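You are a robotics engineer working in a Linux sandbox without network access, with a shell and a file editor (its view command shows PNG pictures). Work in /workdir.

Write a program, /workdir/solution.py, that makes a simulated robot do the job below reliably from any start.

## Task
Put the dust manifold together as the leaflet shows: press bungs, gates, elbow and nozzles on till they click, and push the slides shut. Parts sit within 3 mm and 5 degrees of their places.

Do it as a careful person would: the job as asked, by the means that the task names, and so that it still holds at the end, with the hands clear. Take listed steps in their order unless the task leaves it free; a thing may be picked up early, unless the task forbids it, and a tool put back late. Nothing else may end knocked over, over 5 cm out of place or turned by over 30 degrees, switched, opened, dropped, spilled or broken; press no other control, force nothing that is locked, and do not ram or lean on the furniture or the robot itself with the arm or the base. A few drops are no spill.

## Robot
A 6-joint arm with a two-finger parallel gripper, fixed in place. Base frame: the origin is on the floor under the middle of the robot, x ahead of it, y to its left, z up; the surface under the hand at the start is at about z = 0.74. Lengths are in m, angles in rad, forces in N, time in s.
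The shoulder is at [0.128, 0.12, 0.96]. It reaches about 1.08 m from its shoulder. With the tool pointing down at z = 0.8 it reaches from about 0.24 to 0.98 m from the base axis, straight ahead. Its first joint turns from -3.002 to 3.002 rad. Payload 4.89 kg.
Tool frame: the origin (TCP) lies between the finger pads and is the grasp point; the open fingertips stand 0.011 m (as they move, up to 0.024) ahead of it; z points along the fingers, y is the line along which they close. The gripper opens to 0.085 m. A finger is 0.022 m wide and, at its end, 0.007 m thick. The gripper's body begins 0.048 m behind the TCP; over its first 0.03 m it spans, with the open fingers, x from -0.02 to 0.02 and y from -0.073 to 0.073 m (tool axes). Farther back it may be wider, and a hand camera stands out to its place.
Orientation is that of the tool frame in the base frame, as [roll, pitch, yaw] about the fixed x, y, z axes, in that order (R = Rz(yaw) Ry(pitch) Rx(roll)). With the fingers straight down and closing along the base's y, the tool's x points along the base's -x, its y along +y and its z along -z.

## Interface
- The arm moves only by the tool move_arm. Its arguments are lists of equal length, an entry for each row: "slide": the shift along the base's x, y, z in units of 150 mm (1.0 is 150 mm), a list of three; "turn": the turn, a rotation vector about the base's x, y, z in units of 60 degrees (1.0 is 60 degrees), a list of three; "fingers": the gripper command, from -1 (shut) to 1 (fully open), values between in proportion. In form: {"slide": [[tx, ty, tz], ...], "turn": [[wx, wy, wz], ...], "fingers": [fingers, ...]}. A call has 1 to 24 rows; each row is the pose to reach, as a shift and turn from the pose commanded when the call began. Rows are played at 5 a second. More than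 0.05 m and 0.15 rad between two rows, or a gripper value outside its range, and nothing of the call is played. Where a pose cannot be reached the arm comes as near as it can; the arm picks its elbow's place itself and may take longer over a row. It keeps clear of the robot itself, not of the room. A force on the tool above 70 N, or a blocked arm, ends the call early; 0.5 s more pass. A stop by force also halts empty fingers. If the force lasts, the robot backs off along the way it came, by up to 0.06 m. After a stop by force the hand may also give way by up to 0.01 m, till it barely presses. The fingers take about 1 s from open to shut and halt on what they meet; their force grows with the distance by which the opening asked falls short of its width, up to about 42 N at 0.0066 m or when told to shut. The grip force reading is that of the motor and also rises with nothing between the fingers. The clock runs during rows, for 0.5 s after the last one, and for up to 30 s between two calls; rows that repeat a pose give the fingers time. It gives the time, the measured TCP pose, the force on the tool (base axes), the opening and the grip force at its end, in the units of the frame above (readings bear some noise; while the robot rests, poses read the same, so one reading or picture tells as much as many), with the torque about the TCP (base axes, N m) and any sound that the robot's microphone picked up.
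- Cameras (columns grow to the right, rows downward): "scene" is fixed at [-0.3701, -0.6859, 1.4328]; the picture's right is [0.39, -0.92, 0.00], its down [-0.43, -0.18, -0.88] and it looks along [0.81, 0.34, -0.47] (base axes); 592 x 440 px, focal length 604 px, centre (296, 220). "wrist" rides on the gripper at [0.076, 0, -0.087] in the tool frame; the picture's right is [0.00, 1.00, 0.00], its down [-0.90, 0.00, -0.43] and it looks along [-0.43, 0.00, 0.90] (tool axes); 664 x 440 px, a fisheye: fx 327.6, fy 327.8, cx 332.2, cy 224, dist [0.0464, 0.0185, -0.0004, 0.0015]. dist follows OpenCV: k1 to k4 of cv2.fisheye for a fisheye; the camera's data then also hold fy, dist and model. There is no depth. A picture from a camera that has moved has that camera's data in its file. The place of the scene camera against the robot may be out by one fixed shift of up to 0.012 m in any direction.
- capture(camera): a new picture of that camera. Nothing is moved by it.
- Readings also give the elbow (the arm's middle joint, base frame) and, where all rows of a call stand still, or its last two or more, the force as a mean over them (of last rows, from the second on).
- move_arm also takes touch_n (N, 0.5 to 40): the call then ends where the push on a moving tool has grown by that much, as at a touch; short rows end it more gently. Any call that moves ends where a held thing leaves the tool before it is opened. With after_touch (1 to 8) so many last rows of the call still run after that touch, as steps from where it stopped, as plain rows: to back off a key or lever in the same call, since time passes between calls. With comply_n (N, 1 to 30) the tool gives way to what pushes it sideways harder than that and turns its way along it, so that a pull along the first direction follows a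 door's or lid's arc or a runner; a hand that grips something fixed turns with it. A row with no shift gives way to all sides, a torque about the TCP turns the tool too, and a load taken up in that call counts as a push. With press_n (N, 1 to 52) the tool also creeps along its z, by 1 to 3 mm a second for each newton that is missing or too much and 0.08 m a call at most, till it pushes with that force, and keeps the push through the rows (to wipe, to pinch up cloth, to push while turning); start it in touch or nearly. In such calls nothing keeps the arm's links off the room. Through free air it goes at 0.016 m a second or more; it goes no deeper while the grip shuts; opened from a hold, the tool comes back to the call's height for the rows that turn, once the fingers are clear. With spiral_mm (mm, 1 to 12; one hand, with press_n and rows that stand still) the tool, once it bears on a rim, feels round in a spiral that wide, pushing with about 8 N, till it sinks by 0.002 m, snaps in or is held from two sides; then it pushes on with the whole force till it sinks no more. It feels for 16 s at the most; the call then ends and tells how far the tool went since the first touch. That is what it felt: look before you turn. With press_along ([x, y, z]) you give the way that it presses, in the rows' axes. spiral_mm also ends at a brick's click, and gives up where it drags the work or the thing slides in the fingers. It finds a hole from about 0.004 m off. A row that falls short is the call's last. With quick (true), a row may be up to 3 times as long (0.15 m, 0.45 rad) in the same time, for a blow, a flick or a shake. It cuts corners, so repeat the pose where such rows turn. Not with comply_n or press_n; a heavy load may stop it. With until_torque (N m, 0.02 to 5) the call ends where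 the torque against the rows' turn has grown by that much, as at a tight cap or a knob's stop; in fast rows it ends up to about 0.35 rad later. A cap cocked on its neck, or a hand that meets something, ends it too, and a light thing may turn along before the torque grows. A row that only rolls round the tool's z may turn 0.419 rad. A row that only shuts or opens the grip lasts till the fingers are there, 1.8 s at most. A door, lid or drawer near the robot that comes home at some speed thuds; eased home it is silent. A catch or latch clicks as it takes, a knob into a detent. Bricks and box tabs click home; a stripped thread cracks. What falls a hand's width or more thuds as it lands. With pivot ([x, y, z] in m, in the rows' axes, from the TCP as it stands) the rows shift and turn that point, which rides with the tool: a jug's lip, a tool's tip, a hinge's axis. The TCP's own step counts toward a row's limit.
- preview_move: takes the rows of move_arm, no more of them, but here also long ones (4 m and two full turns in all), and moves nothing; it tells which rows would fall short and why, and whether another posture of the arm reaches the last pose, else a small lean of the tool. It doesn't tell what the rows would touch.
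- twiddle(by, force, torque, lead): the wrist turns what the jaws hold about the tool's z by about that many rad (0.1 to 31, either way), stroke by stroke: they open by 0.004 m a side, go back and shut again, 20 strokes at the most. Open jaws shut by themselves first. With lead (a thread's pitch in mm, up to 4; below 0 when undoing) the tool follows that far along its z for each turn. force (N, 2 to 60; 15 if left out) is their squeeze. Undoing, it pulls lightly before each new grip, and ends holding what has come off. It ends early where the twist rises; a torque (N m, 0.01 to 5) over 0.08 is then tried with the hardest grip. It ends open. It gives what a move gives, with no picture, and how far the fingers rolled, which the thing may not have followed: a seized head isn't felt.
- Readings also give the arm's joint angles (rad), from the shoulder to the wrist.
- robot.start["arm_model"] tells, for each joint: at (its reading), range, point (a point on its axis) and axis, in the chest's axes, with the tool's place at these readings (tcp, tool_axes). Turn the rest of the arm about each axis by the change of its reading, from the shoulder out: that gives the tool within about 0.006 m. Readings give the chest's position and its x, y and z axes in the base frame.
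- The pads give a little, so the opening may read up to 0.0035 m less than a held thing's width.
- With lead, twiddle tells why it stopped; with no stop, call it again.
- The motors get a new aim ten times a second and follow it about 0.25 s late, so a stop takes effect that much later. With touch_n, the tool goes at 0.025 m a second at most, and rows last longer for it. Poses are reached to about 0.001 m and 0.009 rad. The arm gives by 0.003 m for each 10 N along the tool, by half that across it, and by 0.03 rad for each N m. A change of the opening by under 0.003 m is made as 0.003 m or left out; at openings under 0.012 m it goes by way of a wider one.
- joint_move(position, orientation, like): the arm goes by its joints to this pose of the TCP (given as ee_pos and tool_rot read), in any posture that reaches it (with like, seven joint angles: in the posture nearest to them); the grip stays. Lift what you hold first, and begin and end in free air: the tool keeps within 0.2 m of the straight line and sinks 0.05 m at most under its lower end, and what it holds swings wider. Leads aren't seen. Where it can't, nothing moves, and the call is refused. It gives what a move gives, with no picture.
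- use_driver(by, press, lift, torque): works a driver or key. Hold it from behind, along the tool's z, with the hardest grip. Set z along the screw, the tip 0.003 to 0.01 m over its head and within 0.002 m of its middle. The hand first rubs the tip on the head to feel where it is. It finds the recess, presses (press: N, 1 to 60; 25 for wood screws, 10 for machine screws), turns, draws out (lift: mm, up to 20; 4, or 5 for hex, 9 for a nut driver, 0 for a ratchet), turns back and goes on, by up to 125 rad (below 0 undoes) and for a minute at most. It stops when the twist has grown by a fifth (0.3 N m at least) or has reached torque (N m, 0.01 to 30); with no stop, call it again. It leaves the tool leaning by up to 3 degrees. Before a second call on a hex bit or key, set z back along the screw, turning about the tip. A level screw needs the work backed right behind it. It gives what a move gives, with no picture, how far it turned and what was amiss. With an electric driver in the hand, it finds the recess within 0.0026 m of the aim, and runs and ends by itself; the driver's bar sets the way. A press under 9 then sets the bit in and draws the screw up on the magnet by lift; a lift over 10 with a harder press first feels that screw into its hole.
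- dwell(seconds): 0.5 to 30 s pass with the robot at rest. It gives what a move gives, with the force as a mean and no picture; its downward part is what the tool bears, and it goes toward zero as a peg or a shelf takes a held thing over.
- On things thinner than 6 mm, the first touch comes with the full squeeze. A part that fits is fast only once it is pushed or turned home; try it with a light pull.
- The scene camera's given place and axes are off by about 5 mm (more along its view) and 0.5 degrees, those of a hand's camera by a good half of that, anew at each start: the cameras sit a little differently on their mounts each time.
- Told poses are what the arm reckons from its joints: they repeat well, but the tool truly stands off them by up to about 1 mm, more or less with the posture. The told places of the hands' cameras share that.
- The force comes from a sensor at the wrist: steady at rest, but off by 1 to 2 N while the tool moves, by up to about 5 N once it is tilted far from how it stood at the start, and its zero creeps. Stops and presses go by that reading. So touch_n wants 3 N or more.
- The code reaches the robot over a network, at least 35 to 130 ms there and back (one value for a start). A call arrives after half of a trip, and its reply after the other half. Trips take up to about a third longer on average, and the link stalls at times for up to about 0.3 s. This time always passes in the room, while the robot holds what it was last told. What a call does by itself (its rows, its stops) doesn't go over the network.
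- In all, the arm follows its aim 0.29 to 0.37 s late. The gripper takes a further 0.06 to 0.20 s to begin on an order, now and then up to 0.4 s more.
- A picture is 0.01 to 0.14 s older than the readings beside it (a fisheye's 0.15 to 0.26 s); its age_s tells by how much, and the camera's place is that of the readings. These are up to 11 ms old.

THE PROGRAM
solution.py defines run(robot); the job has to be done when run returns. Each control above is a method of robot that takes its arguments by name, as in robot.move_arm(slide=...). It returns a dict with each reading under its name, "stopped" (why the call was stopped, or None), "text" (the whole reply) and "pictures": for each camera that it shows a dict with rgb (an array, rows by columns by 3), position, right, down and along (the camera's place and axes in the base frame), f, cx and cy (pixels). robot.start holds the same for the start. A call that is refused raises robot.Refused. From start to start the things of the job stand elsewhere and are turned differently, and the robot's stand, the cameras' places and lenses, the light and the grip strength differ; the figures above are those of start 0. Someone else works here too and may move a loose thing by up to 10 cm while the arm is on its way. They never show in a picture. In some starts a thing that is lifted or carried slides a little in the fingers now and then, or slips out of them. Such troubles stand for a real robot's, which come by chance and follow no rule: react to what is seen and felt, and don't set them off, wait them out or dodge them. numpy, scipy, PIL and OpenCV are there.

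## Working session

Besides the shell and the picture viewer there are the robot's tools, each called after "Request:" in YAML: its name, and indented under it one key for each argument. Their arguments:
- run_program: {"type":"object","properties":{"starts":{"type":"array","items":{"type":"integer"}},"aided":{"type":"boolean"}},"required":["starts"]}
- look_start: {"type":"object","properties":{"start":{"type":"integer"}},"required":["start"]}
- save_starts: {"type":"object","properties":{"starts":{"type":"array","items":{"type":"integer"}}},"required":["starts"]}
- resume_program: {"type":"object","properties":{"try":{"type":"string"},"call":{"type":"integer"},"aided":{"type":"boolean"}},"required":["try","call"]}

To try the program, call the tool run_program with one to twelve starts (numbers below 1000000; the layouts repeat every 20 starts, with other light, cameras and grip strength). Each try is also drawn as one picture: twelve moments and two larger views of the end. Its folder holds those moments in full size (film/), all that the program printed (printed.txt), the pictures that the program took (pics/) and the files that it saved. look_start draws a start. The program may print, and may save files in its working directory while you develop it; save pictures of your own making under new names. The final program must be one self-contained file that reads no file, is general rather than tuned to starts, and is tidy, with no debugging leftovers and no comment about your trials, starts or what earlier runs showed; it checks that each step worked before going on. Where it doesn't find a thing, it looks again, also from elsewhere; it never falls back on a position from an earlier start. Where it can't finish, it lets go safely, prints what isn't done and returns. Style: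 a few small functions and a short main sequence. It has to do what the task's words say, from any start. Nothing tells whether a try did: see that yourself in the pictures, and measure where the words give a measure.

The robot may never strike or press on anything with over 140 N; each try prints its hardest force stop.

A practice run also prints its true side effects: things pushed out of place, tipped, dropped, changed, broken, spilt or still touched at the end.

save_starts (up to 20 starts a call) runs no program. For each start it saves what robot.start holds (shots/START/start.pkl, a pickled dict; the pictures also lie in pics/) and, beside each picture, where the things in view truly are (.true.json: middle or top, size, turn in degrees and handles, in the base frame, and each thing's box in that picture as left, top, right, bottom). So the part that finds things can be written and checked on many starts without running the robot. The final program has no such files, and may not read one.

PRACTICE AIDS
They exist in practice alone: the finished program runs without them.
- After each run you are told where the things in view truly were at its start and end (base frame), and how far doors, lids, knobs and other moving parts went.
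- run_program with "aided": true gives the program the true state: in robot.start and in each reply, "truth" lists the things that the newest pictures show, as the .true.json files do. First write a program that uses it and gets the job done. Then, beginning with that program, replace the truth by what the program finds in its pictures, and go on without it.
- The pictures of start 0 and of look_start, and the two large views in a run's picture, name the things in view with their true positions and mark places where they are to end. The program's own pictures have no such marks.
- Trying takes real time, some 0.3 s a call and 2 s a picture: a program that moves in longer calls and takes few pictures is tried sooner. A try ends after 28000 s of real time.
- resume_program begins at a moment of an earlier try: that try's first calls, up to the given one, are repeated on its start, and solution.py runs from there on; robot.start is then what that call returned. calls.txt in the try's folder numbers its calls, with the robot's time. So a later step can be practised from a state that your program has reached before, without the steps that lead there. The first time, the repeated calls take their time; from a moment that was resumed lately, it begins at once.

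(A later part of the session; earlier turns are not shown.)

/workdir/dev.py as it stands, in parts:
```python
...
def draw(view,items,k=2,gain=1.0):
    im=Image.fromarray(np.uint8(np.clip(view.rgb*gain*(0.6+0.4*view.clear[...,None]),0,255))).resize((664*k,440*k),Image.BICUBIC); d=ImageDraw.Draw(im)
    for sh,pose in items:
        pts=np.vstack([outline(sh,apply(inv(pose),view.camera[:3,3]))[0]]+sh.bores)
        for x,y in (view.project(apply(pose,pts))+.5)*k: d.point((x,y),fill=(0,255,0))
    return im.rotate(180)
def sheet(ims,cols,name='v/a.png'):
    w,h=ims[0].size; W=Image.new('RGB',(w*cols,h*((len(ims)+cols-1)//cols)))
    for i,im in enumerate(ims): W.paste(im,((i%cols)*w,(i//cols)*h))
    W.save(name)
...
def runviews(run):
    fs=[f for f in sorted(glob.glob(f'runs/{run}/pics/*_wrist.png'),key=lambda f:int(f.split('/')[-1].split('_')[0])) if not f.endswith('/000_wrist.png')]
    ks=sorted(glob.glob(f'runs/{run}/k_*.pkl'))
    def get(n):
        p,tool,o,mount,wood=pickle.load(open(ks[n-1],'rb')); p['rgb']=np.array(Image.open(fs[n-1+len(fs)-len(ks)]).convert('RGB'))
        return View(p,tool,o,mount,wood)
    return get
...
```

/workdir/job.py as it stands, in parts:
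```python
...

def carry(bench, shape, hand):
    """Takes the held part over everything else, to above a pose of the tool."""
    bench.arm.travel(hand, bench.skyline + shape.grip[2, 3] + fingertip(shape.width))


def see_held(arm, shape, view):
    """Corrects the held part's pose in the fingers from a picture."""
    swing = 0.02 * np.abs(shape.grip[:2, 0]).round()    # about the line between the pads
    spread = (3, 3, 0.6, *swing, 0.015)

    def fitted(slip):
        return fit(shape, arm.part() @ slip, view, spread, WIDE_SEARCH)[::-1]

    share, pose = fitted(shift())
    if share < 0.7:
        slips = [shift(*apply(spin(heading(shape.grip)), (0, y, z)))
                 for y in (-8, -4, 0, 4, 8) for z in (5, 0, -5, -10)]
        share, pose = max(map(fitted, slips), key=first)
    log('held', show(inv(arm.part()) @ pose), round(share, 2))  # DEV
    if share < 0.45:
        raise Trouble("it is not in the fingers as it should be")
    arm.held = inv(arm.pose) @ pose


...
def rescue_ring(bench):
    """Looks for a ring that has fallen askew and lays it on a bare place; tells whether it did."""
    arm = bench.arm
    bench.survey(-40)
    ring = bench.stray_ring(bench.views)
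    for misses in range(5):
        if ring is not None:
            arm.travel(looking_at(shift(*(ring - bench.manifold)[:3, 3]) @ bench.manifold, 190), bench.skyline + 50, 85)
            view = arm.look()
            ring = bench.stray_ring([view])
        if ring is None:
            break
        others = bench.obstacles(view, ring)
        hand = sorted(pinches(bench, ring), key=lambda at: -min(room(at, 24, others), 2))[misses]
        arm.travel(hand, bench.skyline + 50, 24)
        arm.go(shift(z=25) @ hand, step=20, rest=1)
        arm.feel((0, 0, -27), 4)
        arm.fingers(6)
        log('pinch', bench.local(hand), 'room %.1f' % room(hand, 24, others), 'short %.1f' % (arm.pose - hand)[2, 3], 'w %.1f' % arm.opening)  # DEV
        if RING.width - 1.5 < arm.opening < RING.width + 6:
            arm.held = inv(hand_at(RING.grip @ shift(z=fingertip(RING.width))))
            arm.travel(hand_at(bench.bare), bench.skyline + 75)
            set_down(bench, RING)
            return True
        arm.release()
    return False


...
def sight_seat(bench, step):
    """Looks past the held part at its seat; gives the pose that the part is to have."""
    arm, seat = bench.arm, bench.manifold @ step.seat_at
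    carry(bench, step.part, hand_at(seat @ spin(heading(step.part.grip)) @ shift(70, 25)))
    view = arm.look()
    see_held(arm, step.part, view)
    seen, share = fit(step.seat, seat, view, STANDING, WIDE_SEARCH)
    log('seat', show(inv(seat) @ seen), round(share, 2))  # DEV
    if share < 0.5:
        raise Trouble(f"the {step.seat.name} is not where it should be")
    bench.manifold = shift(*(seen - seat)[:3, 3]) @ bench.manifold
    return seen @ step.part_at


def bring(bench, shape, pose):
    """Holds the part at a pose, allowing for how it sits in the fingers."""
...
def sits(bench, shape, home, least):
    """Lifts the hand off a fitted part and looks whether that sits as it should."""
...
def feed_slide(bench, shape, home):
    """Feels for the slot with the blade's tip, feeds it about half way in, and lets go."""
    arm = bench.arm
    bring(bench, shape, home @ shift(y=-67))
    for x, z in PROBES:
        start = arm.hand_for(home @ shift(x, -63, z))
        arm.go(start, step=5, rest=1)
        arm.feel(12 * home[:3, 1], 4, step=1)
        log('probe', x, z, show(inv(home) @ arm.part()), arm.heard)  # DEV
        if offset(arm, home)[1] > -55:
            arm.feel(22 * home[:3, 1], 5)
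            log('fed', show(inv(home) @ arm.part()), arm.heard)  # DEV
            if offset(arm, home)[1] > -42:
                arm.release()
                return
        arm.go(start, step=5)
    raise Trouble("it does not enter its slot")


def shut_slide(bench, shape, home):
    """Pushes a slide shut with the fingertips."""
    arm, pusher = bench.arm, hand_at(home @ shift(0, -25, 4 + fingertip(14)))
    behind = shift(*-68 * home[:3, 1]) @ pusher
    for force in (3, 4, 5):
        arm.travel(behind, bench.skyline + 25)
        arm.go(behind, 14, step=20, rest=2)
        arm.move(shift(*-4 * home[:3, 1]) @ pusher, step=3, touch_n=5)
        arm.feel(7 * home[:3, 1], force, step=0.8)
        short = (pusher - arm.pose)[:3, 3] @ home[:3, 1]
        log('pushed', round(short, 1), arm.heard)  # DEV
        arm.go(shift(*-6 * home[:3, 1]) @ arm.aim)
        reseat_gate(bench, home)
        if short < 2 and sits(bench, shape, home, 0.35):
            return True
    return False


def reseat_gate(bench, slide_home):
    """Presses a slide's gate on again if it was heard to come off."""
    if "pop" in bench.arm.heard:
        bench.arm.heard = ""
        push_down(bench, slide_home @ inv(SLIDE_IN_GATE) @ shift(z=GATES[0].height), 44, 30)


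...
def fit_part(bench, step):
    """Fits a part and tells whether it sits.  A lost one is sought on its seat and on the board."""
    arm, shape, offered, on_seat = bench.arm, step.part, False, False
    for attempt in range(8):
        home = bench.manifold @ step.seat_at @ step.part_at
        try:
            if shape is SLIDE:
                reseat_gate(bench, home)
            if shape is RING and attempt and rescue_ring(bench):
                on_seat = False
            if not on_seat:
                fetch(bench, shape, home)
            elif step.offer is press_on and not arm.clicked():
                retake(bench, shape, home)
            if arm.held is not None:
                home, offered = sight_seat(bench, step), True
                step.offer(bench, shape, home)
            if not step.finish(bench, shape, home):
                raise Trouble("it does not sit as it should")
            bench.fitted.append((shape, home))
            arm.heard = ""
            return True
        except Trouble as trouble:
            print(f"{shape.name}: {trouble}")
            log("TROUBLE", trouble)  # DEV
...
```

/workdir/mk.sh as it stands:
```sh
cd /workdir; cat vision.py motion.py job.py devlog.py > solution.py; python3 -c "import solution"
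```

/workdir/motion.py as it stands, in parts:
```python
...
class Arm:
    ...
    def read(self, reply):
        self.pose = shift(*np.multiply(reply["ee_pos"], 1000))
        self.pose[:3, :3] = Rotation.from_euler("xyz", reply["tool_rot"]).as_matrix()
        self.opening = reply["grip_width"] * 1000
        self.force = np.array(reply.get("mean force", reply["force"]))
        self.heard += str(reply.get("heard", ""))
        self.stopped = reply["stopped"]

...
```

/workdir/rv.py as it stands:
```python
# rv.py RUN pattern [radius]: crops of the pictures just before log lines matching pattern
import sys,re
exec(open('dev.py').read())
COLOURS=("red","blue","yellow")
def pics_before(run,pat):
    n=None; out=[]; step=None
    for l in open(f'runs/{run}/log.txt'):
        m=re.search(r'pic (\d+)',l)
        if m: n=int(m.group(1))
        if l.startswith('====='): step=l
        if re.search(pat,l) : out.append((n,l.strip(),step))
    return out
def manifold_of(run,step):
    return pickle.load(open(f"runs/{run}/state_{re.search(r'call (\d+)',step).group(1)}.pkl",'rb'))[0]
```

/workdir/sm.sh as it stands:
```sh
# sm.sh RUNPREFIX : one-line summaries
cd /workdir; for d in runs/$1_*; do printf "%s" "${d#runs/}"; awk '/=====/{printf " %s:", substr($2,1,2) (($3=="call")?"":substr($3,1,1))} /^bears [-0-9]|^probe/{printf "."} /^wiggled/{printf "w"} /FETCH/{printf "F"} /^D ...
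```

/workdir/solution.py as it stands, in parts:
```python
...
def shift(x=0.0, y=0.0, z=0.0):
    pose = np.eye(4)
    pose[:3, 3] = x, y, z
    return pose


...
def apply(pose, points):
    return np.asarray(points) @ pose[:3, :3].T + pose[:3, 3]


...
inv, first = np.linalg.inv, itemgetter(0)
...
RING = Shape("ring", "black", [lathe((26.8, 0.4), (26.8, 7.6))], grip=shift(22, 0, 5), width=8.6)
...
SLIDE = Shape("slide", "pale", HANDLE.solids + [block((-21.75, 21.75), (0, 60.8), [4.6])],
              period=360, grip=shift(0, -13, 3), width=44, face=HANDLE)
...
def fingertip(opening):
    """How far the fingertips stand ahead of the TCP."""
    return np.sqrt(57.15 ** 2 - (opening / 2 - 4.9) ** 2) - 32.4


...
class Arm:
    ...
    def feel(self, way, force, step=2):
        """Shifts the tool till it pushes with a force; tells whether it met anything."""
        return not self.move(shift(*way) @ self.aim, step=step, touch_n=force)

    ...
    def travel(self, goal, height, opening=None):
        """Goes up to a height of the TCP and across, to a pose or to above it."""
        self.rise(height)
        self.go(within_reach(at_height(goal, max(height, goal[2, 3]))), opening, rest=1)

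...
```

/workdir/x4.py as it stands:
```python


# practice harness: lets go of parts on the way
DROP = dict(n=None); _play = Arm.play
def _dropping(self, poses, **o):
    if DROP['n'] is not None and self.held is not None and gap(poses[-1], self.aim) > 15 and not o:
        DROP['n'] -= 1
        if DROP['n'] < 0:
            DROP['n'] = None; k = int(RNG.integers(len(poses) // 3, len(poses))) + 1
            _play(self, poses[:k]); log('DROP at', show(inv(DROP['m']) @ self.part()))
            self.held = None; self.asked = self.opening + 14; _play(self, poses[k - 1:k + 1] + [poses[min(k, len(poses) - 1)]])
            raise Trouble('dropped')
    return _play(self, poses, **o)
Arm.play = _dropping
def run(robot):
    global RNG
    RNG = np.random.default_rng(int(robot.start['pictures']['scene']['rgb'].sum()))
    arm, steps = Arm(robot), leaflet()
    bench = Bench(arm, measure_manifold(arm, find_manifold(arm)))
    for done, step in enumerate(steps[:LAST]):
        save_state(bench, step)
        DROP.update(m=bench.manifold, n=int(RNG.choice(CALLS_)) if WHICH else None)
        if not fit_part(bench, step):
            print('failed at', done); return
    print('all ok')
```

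```bash
cd /workdir; for s in 8 5 0; do echo "--- $s"; grep -B13 -m1 'did not come down' runs/036_start$s/log.txt | cut -c1-170 | grep -v ' pic '; done; python3 - <<'E'
exec(open('rv.py').read())
ims=[]
for s in (8,5,0,1):
    run=f'036_start{s}'; get=runviews(run); n=pics_before(run,'did not come down')[0][0]
    ims+= [draw(get(k),[],1).crop((182,70,482,300)) for k in (n,n+1)]
sheet(ims,4)
E
```

```text
--- 8
find ring [('0.99', '[-126.6 -95.1 -50.0 | 0.0 0.0 -0.0]'), ('0.99', '[-126.6 -95.1 -50.0 | 0.0 0.0 -0.0]'), ('0.99', '[-126.6 -95.2 -50.0 | 0.0 0.0 -0.0]')]
   #214 t368 n13 [ 701.6 -173.8  868.3] off [0.  0.2 0.2] F [-0.1 -0.3  0.6] w85.1/85 g0 s573    
hover ring ['[-126.4 -95.8 -50.0 | 0.0 0.0 -0.0]', '[-126.4 -95.8 -50.0 | 0.0 0.0 -0.0]', '[-126.4 -95.8 -50.0 | 0.0 0.0 -0.0]']
grasp 0 room 42 over 25 
   #216 t371 n2 [ 702.7 -173.9  868.5] off [ 0.5 -0.2  0.4] F [-0.1 -0.3  0.4] w85.1/85 g0 s574    
   #217 t373 n4 [ 702.6 -174.   813.1] off [ 0.3 -0.3 -0.3] F [ 0.3 -0.6  0.8] w64.0/64 g0 s562    
near [-126.5 -95.8 -50.0 | 0.0 0.0 -0.0] 0.84
   #219 t374 n4 [ 702.6 -174.   813.2] off [ 0.3 -0.5 -0.3] F [ 0.3 -0.4  0.7] w20.7/21 g0 s562    
   #220 t376 n5 [ 702.  -173.   796.7] off [-0.2  0.4  0.1] F [0.  0.1 1.1] w20.7/21 g0 s558 {'touch_n': 4}   
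   #221 t377 n9 [ 702.  -173.1  796.4] off [-0.2  0.3  0. ] F [-0.2 -0.3  1.7] w20.7/21 g0 s558 {'touch_n': 4}  row 3: the force on the tool changed by 
TROUBLE the fingers did not come down beside its wall
--- 5
find ring [('0.99', '[-126.5 -94.0 -50.0 | 0.0 0.0 0.0]'), ('0.99', '[-126.5 -94.0 -50.0 | 0.0 0.0 0.0]'), ('0.99', '[-126.5 -94.0 -50.0 | 0.0 0.0 0.0]')]
   #134 t224 n8 [ 605.4 -198.5  868.2] off [ 0.1 -0.5  0.2] F [0.1 0.2 0.2] w84.8/85 g0 s488    
hover ring ['[-42.8 -96.8 -50.0 | 0.0 0.0 0.0]', '[-42.8 -96.8 -50.0 | 0.0 0.0 0.0]', '[-42.8 -96.8 -50.0 | 0.0 0.0 0.0]']
grasp 0 room 43 over 25 
   #136 t228 n2 [ 606.5 -198.6  868.1] off [-0.5 -0.3  0.1] F [-0.2  0.   0.1] w84.8/85 g0 s490    
   #137 t230 n4 [ 607.  -198.1  813.4] off [ 0.   0.1 -0. ] F [ 0.2 -0.1  0.2] w64.1/64 g0 s476    
near [-42.6 -96.5 -50.0 | 0.0 0.0 0.0] 0.9
   #139 t232 n4 [ 606.7 -199.2  813.7] off [-0.4 -0.6  0.3] F [ 0.3  0.1 -0.1] w19.9/21 g0 s476    
   #140 t234 n5 [ 606.8 -199.1  796.5] off [-0.2 -0.4  0.1] F [ 0.5 -0.2  0.2] w19.9/21 g0 s473 {'touch_n': 4}   
   #141 t235 n9 [ 606.8 -199.2  796.3] off [-0.2 -0.5  0. ] F [ 0.6 -0.3  0.2] w19.9/21 g0 s473 {'touch_n': 4}  row 2: the force on the tool changed by 
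TROUBLE the fingers did not come down beside its wall
--- 0
find ring [('0.99', '[-126.3 -96.8 -50.0 | 0.0 0.0 -0.0]'), ('0.99', '[-126.3 -96.8 -50.0 | 0.0 0.0 -0.0]'), ('0.99', '[-126.3 -96.8 -50.0 | 0.0 0.0 -0.0]')]
   #126 t231 n11 [ 641.4 -234.5  868.2] off [ 0.  -0.5 -0.1] F [ 0.1 -0.3 -0.2] w85.1/85 g0 s534    
hover ring ['[-42.5 -97.0 -50.0 | 0.0 0.0 -0.0]', '[-42.5 -97.0 -50.0 | 0.0 0.0 -0.0]', '[-42.5 -97.0 -50.0 | 0.0 0.0 -0.0]']
grasp 0 room 43 over 25 
   #128 t235 n2 [ 643.  -233.7  868.3] off [-0.1 -0.5  0. ] F [-0.5 -0.2 -0.7] w85.1/85 g0 s535    
   #129 t237 n4 [ 642.9 -233.1  813.5] off [-0.2  0.1 -0.2] F [-0.7 -0.4  0.3] w64.0/64 g0 s522    
near [-42.6 -97.0 -50.0 | 0.0 0.0 -0.0] 0.88
   #131 t239 n4 [ 642.9 -233.1  813.6] off [-0.3  0.  -0.1] F [-0.3 -0.5 -0.2] w20.3/21 g0 s522    
   #132 t241 n5 [ 643.1 -233.3  796.9] off [-0.1 -0.2  0.1] F [-0.6  0.2  0. ] w20.3/21 g0 s520 {'touch_n': 4}   
   #133 t242 n9 [ 643.2 -233.3  796.7] off [ 0.  -0.2  0. ] F [-0.6 -0.1  0.3] w20.3/21 g0 s520 {'touch_n': 4}  row 3: the force on the tool changed by 
TROUBLE the fingers did not come down beside its wall
```

View /workdir/v/a.png

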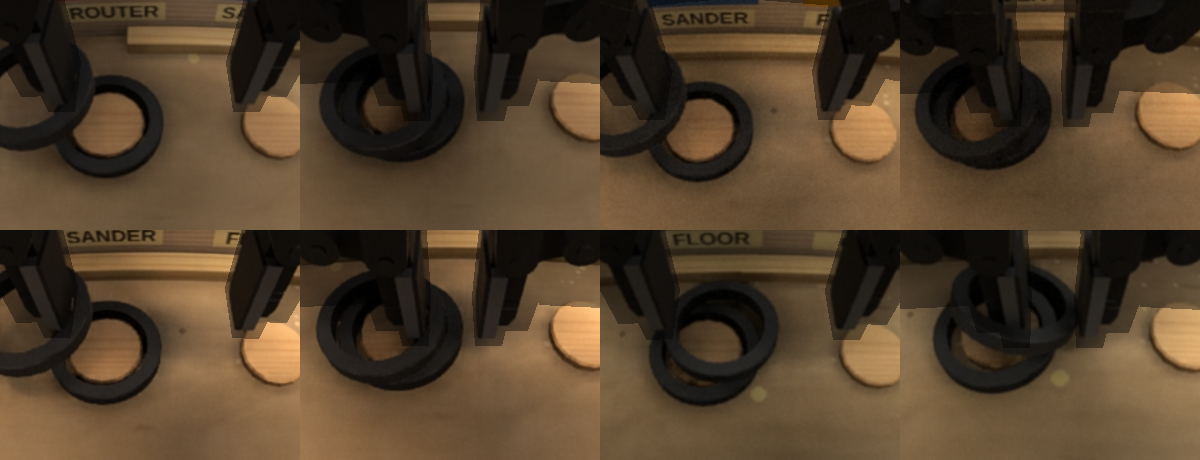

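```bash
cd /workdir; sed -i 's/        arm.feel((0, 0, -27), 4)/        arm.feel((0, 0, -34), 4)/' job.py
sh mk.sh; sed 's/LAST/13/; s/CALLS_/[1, 1, 2]/; s/WHICH/step.part is SLIDE/; s/; return$//; s/range(8)/range(3)/' x4.py >> solution.py; sed -i 's/for attempt in range(8)/for attempt in range(4)/' solution.py; python3 -c "import solution"; tail -8 solution.py
```

```text
    arm, steps = Arm(robot), leaflet()
    bench = Bench(arm, measure_manifold(arm, find_manifold(arm)))
    for done, step in enumerate(steps[:13]):
        save_state(bench, step)
        DROP.update(m=bench.manifold, n=int(RNG.choice([1, 1, 2])) if step.part is SLIDE else None)
        if not fit_part(bench, step):
            print('failed at', done)
    print('all ok')
```

Request:
run_program:
  starts: [0,1,3,5,7,8]

```text
start 0: the program ran to its end; ended at 816 s after 491 calls; force stops 0; side effects: none; picture: runs/037_start0/film.png
truly, at the start (base frame, m): sealing ring middle [0.718, -0.159, 0.763], turned -135.0 degrees; sealing ring middle [0.659, -0.218, 0.763], turned -135.0 degrees; sealing ring middle [0.6, -0.277, 0.763], turned -135.0 degrees; sealing ring middle [0.54, -0.337, 0.763], turned -135.0 degrees; gate slide middle [0.975, -0.119, 0.768], turned -135.0 degrees; gate slide middle [0.9, -0.045, 0.768], turned -135.0 degrees; gate slide middle [0.826, 0.029, 0.768], turned -135.0 degrees; red gate middle [0.852, -0.124, 0.779], turned -135.0 degrees; red hose nozzle middle [0.569, -0.534, 0.789], turned -135.0 degrees; blue gate middle [0.788, -0.06, 0.779], turned -135.0 degrees; blue hose nozzle middle [0.513, -0.477, 0.789], turned -135.0 degrees; yellow gate middle [0.916, -0.188, 0.779], turned -135.0 degrees; yellow hose nozzle middle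 [0.456, -0.421, 0.789], turned -135.0 degrees; pipe elbow middle [0.493, -0.585, 0.797], turned 135.0 degrees; bung middle [0.424, -0.516, 0.772], turned -135.0 degrees; bung middle [0.371, -0.463, 0.772], turned -135.0 degrees
truly, at the end (base frame, m): sealing ring middle [0.608, -0.405, 0.813], turned -136.0 degrees; sealing ring middle [0.668, -0.345, 0.813], turned -140.0 degrees; sealing ring middle [0.727, -0.286, 0.813], turned -130.0 degrees; sealing ring middle [0.787, -0.226, 0.813], turned -129.0 degrees; gate slide middle [0.778, -0.334, 0.818], turned -131.0 degrees; gate slide middle [0.898, -0.307, 0.761], turned -135.0 degrees; gate slide middle [0.782, -0.222, 0.844], turned -135.0 degrees; red gate middle [0.787, -0.227, 0.838], turned -135.0 degrees; red hose nozzle middle [0.569, -0.534, 0.789], turned -135.0 degrees; blue gate middle [0.727, -0.286, 0.838], turned -135.0 degrees; blue hose nozzle middle [0.513, -0.477, 0.789], turned -135.0 degrees; yellow gate middle [0.668, -0.346, 0.838], turned -135.0 degrees; yellow hose nozzle middle [0.456, -0.421, 0.789], turned -135.0 degrees; pipe elbow middle [0.603, -0.41, 0.855], turned -135.0 degrees; bung middle [0.738, -0.356, 0.811], turned -135.0 degrees; bung middle [0.797, -0.297, 0.811], turned -135.0 degrees
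slide: dropped
slide: dropped
slide: it is nowhere to be seen
slide: it is nowhere to be seen
slide: it is nowhere to be seen
failed at 11
slide: it is nowhere to be seen
slide: it is nowhere to be seen
slide: it is nowhere to be seen
slide: it is nowhere to be seen
failed at 12
all ok

start 1: the program ran to its end; ended at 794 s after 501 calls; force stops 0; side effects: none; picture: runs/037_start1/film.png
truly, at the start (base frame, m): sealing ring middle [0.683, -0.123, 0.763], turned -135.0 degrees; sealing ring middle [0.624, -0.183, 0.763], turned -135.0 degrees; sealing ring middle [0.564, -0.242, 0.763], turned -135.0 degrees; sealing ring middle [0.505, -0.301, 0.763], turned -135.0 degrees; gate slide middle [0.939, -0.084, 0.768], turned -135.0 degrees; gate slide middle [0.865, -0.01, 0.768], turned -135.0 degrees; gate slide middle [0.791, 0.065, 0.768], turned -135.0 degrees; red gate middle [0.817, -0.089, 0.779], turned -135.0 degrees; red hose nozzle middle [0.534, -0.499, 0.789], turned -135.0 degrees; blue gate middle [0.753, -0.025, 0.779], turned -135.0 degrees; blue hose nozzle middle [0.477, -0.442, 0.789], turned -135.0 degrees; yellow gate middle [0.88, -0.152, 0.779], turned -135.0 degrees; yellow hose nozzle middle [0.421, -0.385, 0.789], turned -135.0 degrees; pipe elbow middle [0.458, -0.55, 0.797], turned 135.0 degrees; bung middle [0.389, -0.481, 0.772], turned -135.0 degrees; bung middle [0.336, -0.428, 0.772], turned -135.0 degrees
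truly, at the end (base frame, m): sealing ring middle [0.573, -0.369, 0.813], turned -138.0 degrees; sealing ring middle [0.633, -0.311, 0.813], turned -137.0 degrees; sealing ring middle [0.693, -0.251, 0.813], turned -140.0 degrees; sealing ring middle [0.751, -0.192, 0.813], turned -153.0 degrees; gate slide middle [0.76, -0.409, 0.761], turned -84.0 degrees; gate slide middle [0.747, -0.187, 0.844], turned -135.0 degrees; gate slide middle [0.793, -0.349, 0.761], turned 179.0 degrees; red gate middle [0.752, -0.192, 0.838], turned -135.0 degrees; red hose nozzle middle [0.534, -0.499, 0.789], turned -135.0 degrees; blue gate middle [0.692, -0.251, 0.838], turned -135.0 degrees; blue hose nozzle middle [0.477, -0.442, 0.789], turned -135.0 degrees; yellow gate middle [0.633, -0.31, 0.838], turned -135.0 degrees; yellow hose nozzle middle [0.421, -0.386, 0.789], turned -135.0 degrees; pipe elbow middle [0.568, -0.375, 0.855], turned -135.0 degrees; bung middle [0.703, -0.321, 0.811], turned -135.0 degrees; bung middle [0.762, -0.262, 0.811], turned -135.0 degrees
ring: the arm stopped in row 1: the held thing left the tool; the commanded pose is now the measured one
slide: dropped
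slide: dropped
slide: it is nowhere to be seen
slide: it is nowhere to be seen
slide: it is nowhere to be seen
failed at 11
slide: it is nowhere to be seen
slide: it is nowhere to be seen
slide: it is nowhere to be seen
slide: it is nowhere to be seen
failed at 12
all ok

start 3: the program ran to its end; ended at 692 s after 451 calls; force stops 0; side effects: none; picture: runs/037_start3/film.png
truly, at the start (base frame, m): sealing ring middle [0.683, -0.194, 0.763], turned -135.0 degrees; sealing ring middle [0.624, -0.253, 0.763], turned -135.0 degrees; sealing ring middle [0.564, -0.313, 0.763], turned -135.0 degrees; sealing ring middle [0.505, -0.372, 0.763], turned -135.0 degrees; gate slide middle [0.939, -0.155, 0.768], turned -135.0 degrees; gate slide middle [0.865, -0.08, 0.768], turned -135.0 degrees; gate slide middle [0.791, -0.006, 0.768], turned -135.0 degrees; red gate middle [0.817, -0.159, 0.779], turned -135.0 degrees; red hose nozzle middle [0.534, -0.569, 0.789], turned -135.0 degrees; blue gate middle [0.753, -0.095, 0.779], turned -135.0 degrees; blue hose nozzle middle [0.477, -0.513, 0.789], turned -135.0 degrees; yellow gate middle [0.88, -0.223, 0.779], turned -135.0 degrees; yellow hose nozzle middle [0.421, -0.456, 0.789], turned -135.0 degrees; pipe elbow middle [0.458, -0.62, 0.797], turned 135.0 degrees; bung middle [0.389, -0.552, 0.772], turned -135.0 degrees; bung middle [0.336, -0.499, 0.772], turned -135.0 degrees
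truly, at the end (base frame, m): sealing ring middle [0.573, -0.438, 0.813], turned -145.0 degrees; sealing ring middle [0.632, -0.38, 0.813], turned -135.0 degrees; sealing ring middle [0.692, -0.32, 0.813], turned -135.0 degrees; sealing ring middle [0.752, -0.262, 0.813], turned -135.0 degrees; gate slide middle [0.729, -0.507, 0.749], turned 166.0 degrees; gate slide middle [0.747, -0.257, 0.844], turned -135.0 degrees; gate slide middle [0.766, -0.155, 0.781], turned -52.0 degrees; red gate middle [0.752, -0.261, 0.838], turned -135.0 degrees; red hose nozzle middle [0.534, -0.569, 0.789], turned -135.0 degrees; blue gate middle [0.692, -0.321, 0.838], turned -136.0 degrees; blue hose nozzle middle [0.477, -0.513, 0.789], turned -135.0 degrees; yellow gate middle [0.632, -0.38, 0.838], turned -135.0 degrees; yellow hose nozzle middle [0.421, -0.456, 0.789], turned -135.0 degrees; pipe elbow middle [0.567, -0.444, 0.855], turned -135.0 degrees; bung middle [0.702, -0.391, 0.811], turned -135.0 degrees; bung middle [0.762, -0.332, 0.811], turned -135.0 degrees
slide: dropped
slide: the arm stopped in row 8: the held thing left the tool; the commanded pose is now the measured one
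slide: dropped
slide: the fingers met something on the way down
slide: the fingers met something on the way down
slide: the fingers met something on the way down
failed at 11
slide: the fingers met something on the way down
slide: the fingers met something on the way down
slide: the fingers met something on the way down
slide: the fingers met something on the way down
failed at 12
all ok

start 5: the program ran to its end; ended at 642 s after 397 calls; force stops 0; side effects: none; picture: runs/037_start5/film.png
truly, at the start (base frame, m): sealing ring middle [0.683, -0.123, 0.763], turned -135.0 degrees; sealing ring middle [0.624, -0.183, 0.763], turned -135.0 degrees; sealing ring middle [0.564, -0.242, 0.763], turned -135.0 degrees; sealing ring middle [0.505, -0.301, 0.763], turned -135.0 degrees; gate slide middle [0.939, -0.084, 0.768], turned -135.0 degrees; gate slide middle [0.865, -0.01, 0.768], turned -135.0 degrees; gate slide middle [0.791, 0.065, 0.768], turned -135.0 degrees; red gate middle [0.817, -0.089, 0.779], turned -135.0 degrees; red hose nozzle middle [0.534, -0.499, 0.789], turned -135.0 degrees; blue gate middle [0.753, -0.025, 0.779], turned -135.0 degrees; blue hose nozzle middle [0.477, -0.442, 0.789], turned -135.0 degrees; yellow gate middle [0.88, -0.152, 0.779], turned -135.0 degrees; yellow hose nozzle middle [0.421, -0.385, 0.789], turned -135.0 degrees; pipe elbow middle [0.458, -0.55, 0.797], turned 135.0 degrees; bung middle [0.389, -0.481, 0.772], turned -135.0 degrees; bung middle [0.336, -0.428, 0.772], turned -135.0 degrees
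truly, at the end (base frame, m): sealing ring middle [0.573, -0.371, 0.813], turned -135.0 degrees; sealing ring middle [0.632, -0.311, 0.813], turned -134.0 degrees; sealing ring middle [0.692, -0.252, 0.813], turned -130.0 degrees; sealing ring middle [0.752, -0.191, 0.813], turned -136.0 degrees; gate slide middle [0.628, -0.306, 0.844], turned -135.0 degrees; gate slide middle [0.698, -0.463, 0.777], turned -157.0 degrees; gate slide middle [0.565, -0.184, 0.764], turned 106.0 degrees; red gate middle [0.751, -0.192, 0.838], turned -135.0 degrees; red hose nozzle middle [0.534, -0.499, 0.789], turned -135.0 degrees; blue gate middle [0.692, -0.251, 0.838], turned -135.0 degrees; blue hose nozzle middle [0.477, -0.442, 0.789], turned -135.0 degrees; yellow gate middle [0.633, -0.311, 0.838], turned -135.0 degrees; yellow hose nozzle middle [0.421, -0.386, 0.789], turned -135.0 degrees; pipe elbow middle [0.568, -0.376, 0.855], turned -135.0 degrees; bung middle [0.703, -0.321, 0.811], turned -135.0 degrees; bung middle [0.762, -0.262, 0.811], turned -135.0 degrees
slide: dropped
slide: dropped
slide: it has moved
slide: the arm stopped in row 6: the held thing left the tool; the commanded pose is now the measured one
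slide: dropped
all ok

start 7: the program ran to its end; ended at 1207 s after 704 calls; force stops 0; side effects: none; picture: runs/037_start7/film.png
truly, at the start (base frame, m): sealing ring middle [0.754, -0.194, 0.763], turned -135.0 degrees; sealing ring middle [0.694, -0.253, 0.763], turned -135.0 degrees; sealing ring middle [0.635, -0.313, 0.763], turned -135.0 degrees; sealing ring middle [0.576, -0.372, 0.763], turned -135.0 degrees; gate slide middle [1.01, -0.155, 0.768], turned -135.0 degrees; gate slide middle [0.936, -0.08, 0.768], turned -135.0 degrees; gate slide middle [0.862, -0.006, 0.768], turned -135.0 degrees; red gate middle [0.887, -0.159, 0.779], turned -135.0 degrees; red hose nozzle middle [0.605, -0.569, 0.789], turned -135.0 degrees; blue gate middle [0.824, -0.095, 0.779], turned -135.0 degrees; blue hose nozzle middle [0.548, -0.513, 0.789], turned -135.0 degrees; yellow gate middle [0.951, -0.223, 0.779], turned -135.0 degrees; yellow hose nozzle middle [0.491, -0.456, 0.789], turned -135.0 degrees; pipe elbow middle [0.528, -0.62, 0.797], turned 135.0 degrees; bung middle [0.46, -0.552, 0.772], turned -135.0 degrees; bung middle [0.407, -0.499, 0.772], turned -135.0 degrees
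truly, at the end (base frame, m): sealing ring middle [0.643, -0.44, 0.813], turned -138.0 degrees; sealing ring middle [0.703, -0.381, 0.813], turned -141.0 degrees; sealing ring middle [0.762, -0.322, 0.813], turned -141.0 degrees; sealing ring middle [0.821, -0.262, 0.813], turned -139.0 degrees; gate slide middle [0.582, -0.2, 0.766], turned -135.0 degrees; gate slide middle [0.817, -0.258, 0.844], turned -135.0 degrees; red gate middle [0.822, -0.262, 0.838], turned -135.0 degrees; red hose nozzle middle [0.605, -0.569, 0.789], turned -135.0 degrees; blue gate middle [0.762, -0.322, 0.838], turned -135.0 degrees; blue hose nozzle middle [0.548, -0.513, 0.789], turned -135.0 degrees; yellow gate middle [0.702, -0.381, 0.838], turned -135.0 degrees; yellow hose nozzle middle [0.491, -0.456, 0.789], turned -135.0 degrees; pipe elbow middle [0.637, -0.446, 0.855], turned -135.0 degrees; bung middle [0.772, -0.392, 0.811], turned -135.0 degrees; bung middle [0.832, -0.332, 0.811], turned -135.0 degrees; dust manifold kit board middle [0.7, -0.318, 0.754], turned -135.0 degrees
ring: the arm stopped in row 5: the held thing left the tool; the commanded pose is now the measured one
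ring: the arm stopped in row 5: the held thing left the tool; the commanded pose is now the measured one
ring: the arm stopped in row 5: the held thing left the tool; the commanded pose is now the measured one
slide: dropped
slide: it has moved
slide: dropped
slide: it has moved
slide: it has moved
slide: it is not where it was seen
failed at 11
slide: it has moved
slide: it has moved
slide: it has moved
slide: it has moved
failed at 12
all ok

start 8: the program ran to its end; ended at 728 s after 466 calls; force stops 0; side effects: none; picture: runs/037_start8/film.png
truly, at the start (base frame, m): sealing ring middle [0.718, -0.159, 0.763], turned -135.0 degrees; sealing ring middle [0.659, -0.218, 0.763], turned -135.0 degrees; sealing ring middle [0.6, -0.277, 0.763], turned -135.0 degrees; sealing ring middle [0.54, -0.337, 0.763], turned -135.0 degrees; gate slide middle [0.975, -0.119, 0.768], turned -135.0 degrees; gate slide middle [0.9, -0.045, 0.768], turned -135.0 degrees; gate slide middle [0.826, 0.029, 0.768], turned -135.0 degrees; red gate middle [0.852, -0.124, 0.779], turned -135.0 degrees; red hose nozzle middle [0.569, -0.534, 0.789], turned -135.0 degrees; blue gate middle [0.788, -0.06, 0.779], turned -135.0 degrees; blue hose nozzle middle [0.513, -0.477, 0.789], turned -135.0 degrees; yellow gate middle [0.916, -0.188, 0.779], turned -135.0 degrees; yellow hose nozzle middle [0.456, -0.421, 0.789], turned -135.0 degrees; pipe elbow middle [0.493, -0.585, 0.797], turned 135.0 degrees; bung middle [0.424, -0.516, 0.772], turned -135.0 degrees; bung middle [0.371, -0.463, 0.772], turned -135.0 degrees
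truly, at the end (base frame, m): sealing ring middle [0.608, -0.404, 0.813], turned -140.0 degrees; sealing ring middle [0.669, -0.345, 0.813], turned -131.0 degrees; sealing ring middle [0.728, -0.286, 0.813], turned -127.0 degrees; sealing ring middle [0.787, -0.227, 0.813], turned -135.0 degrees; gate slide middle [0.727, -0.488, 0.749], turned -34.0 degrees; gate slide middle [0.783, -0.222, 0.844], turned -135.0 degrees; gate slide middle [0.79, -0.294, 0.852], turned -137.0 degrees; red gate middle [0.787, -0.226, 0.838], turned -135.0 degrees; red hose nozzle middle [0.569, -0.534, 0.789], turned -135.0 degrees; blue gate middle [0.728, -0.286, 0.838], turned -135.0 degrees; blue hose nozzle middle [0.513, -0.477, 0.789], turned -135.0 degrees; yellow gate middle [0.668, -0.345, 0.838], turned -135.0 degrees; yellow hose nozzle middle [0.456, -0.421, 0.789], turned -135.0 degrees; pipe elbow middle [0.603, -0.41, 0.855], turned -135.0 degrees; bung middle [0.738, -0.356, 0.811], turned -135.0 degrees; bung middle [0.798, -0.296, 0.811], turned -141.0 degrees
bung: it has moved
slide: dropped
slide: the arm stopped in row 5: the held thing left the tool; the commanded pose is now the measured one
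slide: the arm stopped in row 4: the held thing left the tool; the commanded pose is now the measured one
slide: dropped
slide: it has moved
slide: dropped
slide: the fingers met something on the way down
slide: the fingers met something on the way down
failed at 12
all ok
```

```bash
cd /workdir; sh sm.sh 037 | sed 's/ bu:.*el:/ el:/'; grep -h -B4 -A4 '^pushed -[23]' runs/037_start5/log.txt | cut -c1-170 | head -24; echo; grep -h -A8 '^pushed [-0-9]' runs/03[57]_*/log.txt runs/026_*/log.txt | grep -E '^(pushed|check)' | awk '/^pushed/{p=$2; n=0} /^check/{if(!n++) print p, $NF}' | sort -n | tr '\n' ';'
```

```text
037_start0 el:.(0.75) sl:XT.p-0.7(0.62) sl:XTTTT sl:TTTT
037_start1 el:. sl:XT..p-0.6(0.62) sl:XTTTT sl:TTTT
037_start3 el:. sl:XTT.p-1.5(0.58) sl:XTTTT sl:TTTT
037_start5 el:. sl:XTp-3.4(0.56) sl:XTTTp-3.4(0.51)(0.62) sl:XT.p-1.1(0.71)
037_start7 el:. sl:XTT.p-0.4(0.71) sl:FXTTTT sl:TTTT
037_start8 el:. sl:XTTT.p-1.1(0.64) sl:XTp-2.7(0.36)(0.62) sl:TXTTT
   #267 t422 n2 [ 662.2 -104.7  926.3] off [-0.4  0.2  0. ] F [ 0.1 -0.3 -0.1] w70.0/70 g0 s538    
   #268 t424 n6 [ 662.8 -104.7  863.9] off [ 0.1  0.2 -0.1] F [ 0.2 -0.  -0.4] w13.7/14 g0 s518    
   #269 t429 n22 [ 707.7 -150.   864.3] off [-0.3 -0.   0.3] F [-0.1 -0.2 -0.1] w13.7/14 g0 s570 {'touch_n': 5}   
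   #270 t432 n9 [ 713.2 -155.3  864.1] off [ 0.3 -0.4  0.1] F [-0.2  0.2 -0.1] w13.7/14 g0 s577 {'touch_n': 3}   
pushed -3.4 thud
   #271 t433 n1 [ 708.4 -151.1  864.3] off [-0.3 -0.4  0.3] F [ 0.2 -0.1  0.1] w13.7/14 g0 s571    
   #272 t434 n4 [ 708.4 -151.   926.5] off [-0.2 -0.2  0.2] F [-0.1 -0.1 -0.4] w13.7/14 g0 s590    
   #273 t436 n3 [ 754.3 -196.1  949.7] off [-0.3  0.2  0.2] F [ 0.   0.  -0.1] w85.1/85 g0 s652    
   #274 pic 63
--
   #333 t527 n2 [ 603.1 -164.   925.5] off [-0.1  0.2 -0.6] F [ 0.1 -0.3  0.4] w41.2/41 g0 s497    
   #334 t529 n6 [ 603.4 -164.4  864.6] off [ 0.2 -0.1  0.5] F [ 0.5 -0.  -0.1] w14.0/14 g0 s476    
   #335 t534 n22 [ 648.6 -209.3  864.1] off [0.  0.1 0.1] F [ 0.  -0.5 -0.2] w14.0/14 g0 s532 {'touch_n': 5}   
   #336 t537 n9 [ 654.3 -214.2  864.2] off [0.7 0.1 0.2] F [ 0.   0.  -0.3] w14.0/14 g0 s539 {'touch_n': 3}   
pushed -3.4 thud
   #337 t538 n1 [ 649.  -210.8  864.2] off [-0.3 -0.7  0.2] F [ 0.2 -0.4  0. ] w14.0/14 g0 s532    
   #338 t539 n4 [ 649.1 -210.2  926.2] off [-0.2 -0.1 -0.1] F [ 0.4 -0.3 -0.4] w14.0/14 g0 s552    
   #339 t541 n3 [ 695.3 -255.8  949.5] off [ 0.1 -0.1  0.1] F [-0.3 -0.1  0.7] w84.8/85 g0 s616    
   #340 pic 83

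-3.4 0.51;-3.4 0.56;-2.7 0.36;-1.7 0.6;-1.5 0.58;-1.4 0.64;-1.2 0.69;-1.2 0.69;-1.2 0.71;-1.2 0.84;-1.1 0.64;-1.1 0.64;-1.1 0.64;-1.1 0.71;-1.0 0.58;-0.9 0.6;-0.9 0.62;-0.8 0.56;-0.7 0.6;-0.7 0.62;-0.7 0.67;-0.7 0.69;-0.6 0.58;-0.6 0.6;-0.6 0.62;-0.5 0.62;-0.4 0.6;-0.4 0.71;-0.3 0.53;-0.3 0.62;-0.3 1.0;-0.2 0.56;-0.2 0.6;-0.1 0.62;-0.1 0.69;-0.1 0.73;-0.0 0.71;0.0 0.49;0.0 0.53;0.0 0.53;0.0 0.56;0.0 0.62;0.0 0.62;0.1 0.6;0.1 0.69;0.2 0.62;0.2 0.64;0.3 0.53;0.3 0.58;0.3 0.58;0.3 0.58;0.3 0.58;0.3 0.6;0.3 0.62;0.3 0.64;0.4 0.58;0.4 0.58;0.4 0.62;0.4 0.69;0.5 0.58;0.5 0.58;0.5 0.67;0.5 0.78;0.6 0.51;0.6 0.62;0.6 0.73;0.7 0.6;0.7 0.62;0.7 0.8;0.7 1.0;1.0 0.62;1.0 0.64;
```

```bash
cd /workdir; python3 - <<'E'
j=open('job.py').read()
old=j[j.index("def carry("):j.index("def see_held(")]
j=j.replace(old,'''def carry(bench, shape, hand):
    """Takes the held part to above a pose of the tool; a slide goes low, round the manifold."""
    arm, height = bench.arm, bench.skyline + shape.grip[2, 3] + fingertip(shape.width)
    here, there = (apply(inv(bench.manifold), pose[:3, 3]) for pose in (arm.pose, hand))
    if shape is SLIDE and arm.held is not None and (here[0] < -240 or here[1] < -120):
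        height = bench.manifold[2, 3] + 5
        for x in here[0], there[0]:
            corner = apply(bench.manifold, (x, -140, 0))
            arm.travel(shift(*corner - hand[:3, 3]) @ hand, height)
    arm.travel(hand, height)


''')
j=j.replace('''    """Looks past the held part at its seat; gives the pose that the part is to have."""''','''    """Looks at a seat, past the part if that is held; gives the pose that the part is to have."""''')
j=j.replace('''    see_held(arm, step.part, view)
    seen''','''    if arm.held is not None:
        see_held(arm, step.part, view)
    seen''')
j=j.replace("bring(bench, shape, home @ shift(y=-67))","bring(bench, shape, home @ shift(y=-72))")
j=j.replace('''        arm.feel(7 * home[:3, 1], force, step=0.8)
''','''        met = arm.feel(11 * home[:3, 1], force, step=0.8)
''').replace("if short < 2 and sits(","if met and short < 2 and sits(")
j=j.replace('''                reseat_gate(bench, home)
            if shape is RING and attempt''','''                reseat_gate(bench, home)
                home = sight_seat(bench, step)
            elif shape is RING and attempt''')
j=j.replace('''                home, offered = sight_seat(bench, step), True
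''','''                home, offered = home if shape is SLIDE else sight_seat(bench, step), True
''')
open('job.py','w').write(j)
E
sh mk.sh; sed 's/LAST/13/; s/CALLS_/[1, 2, 2, 3]/; s/WHICH/step.part is SLIDE/; s/; return$//' x4.py >> solution.py; sed -i 's/for attempt in range(8)/for attempt in range(4)/' solution.py; python3 -c "import solution"
```

```text
(no output)
```

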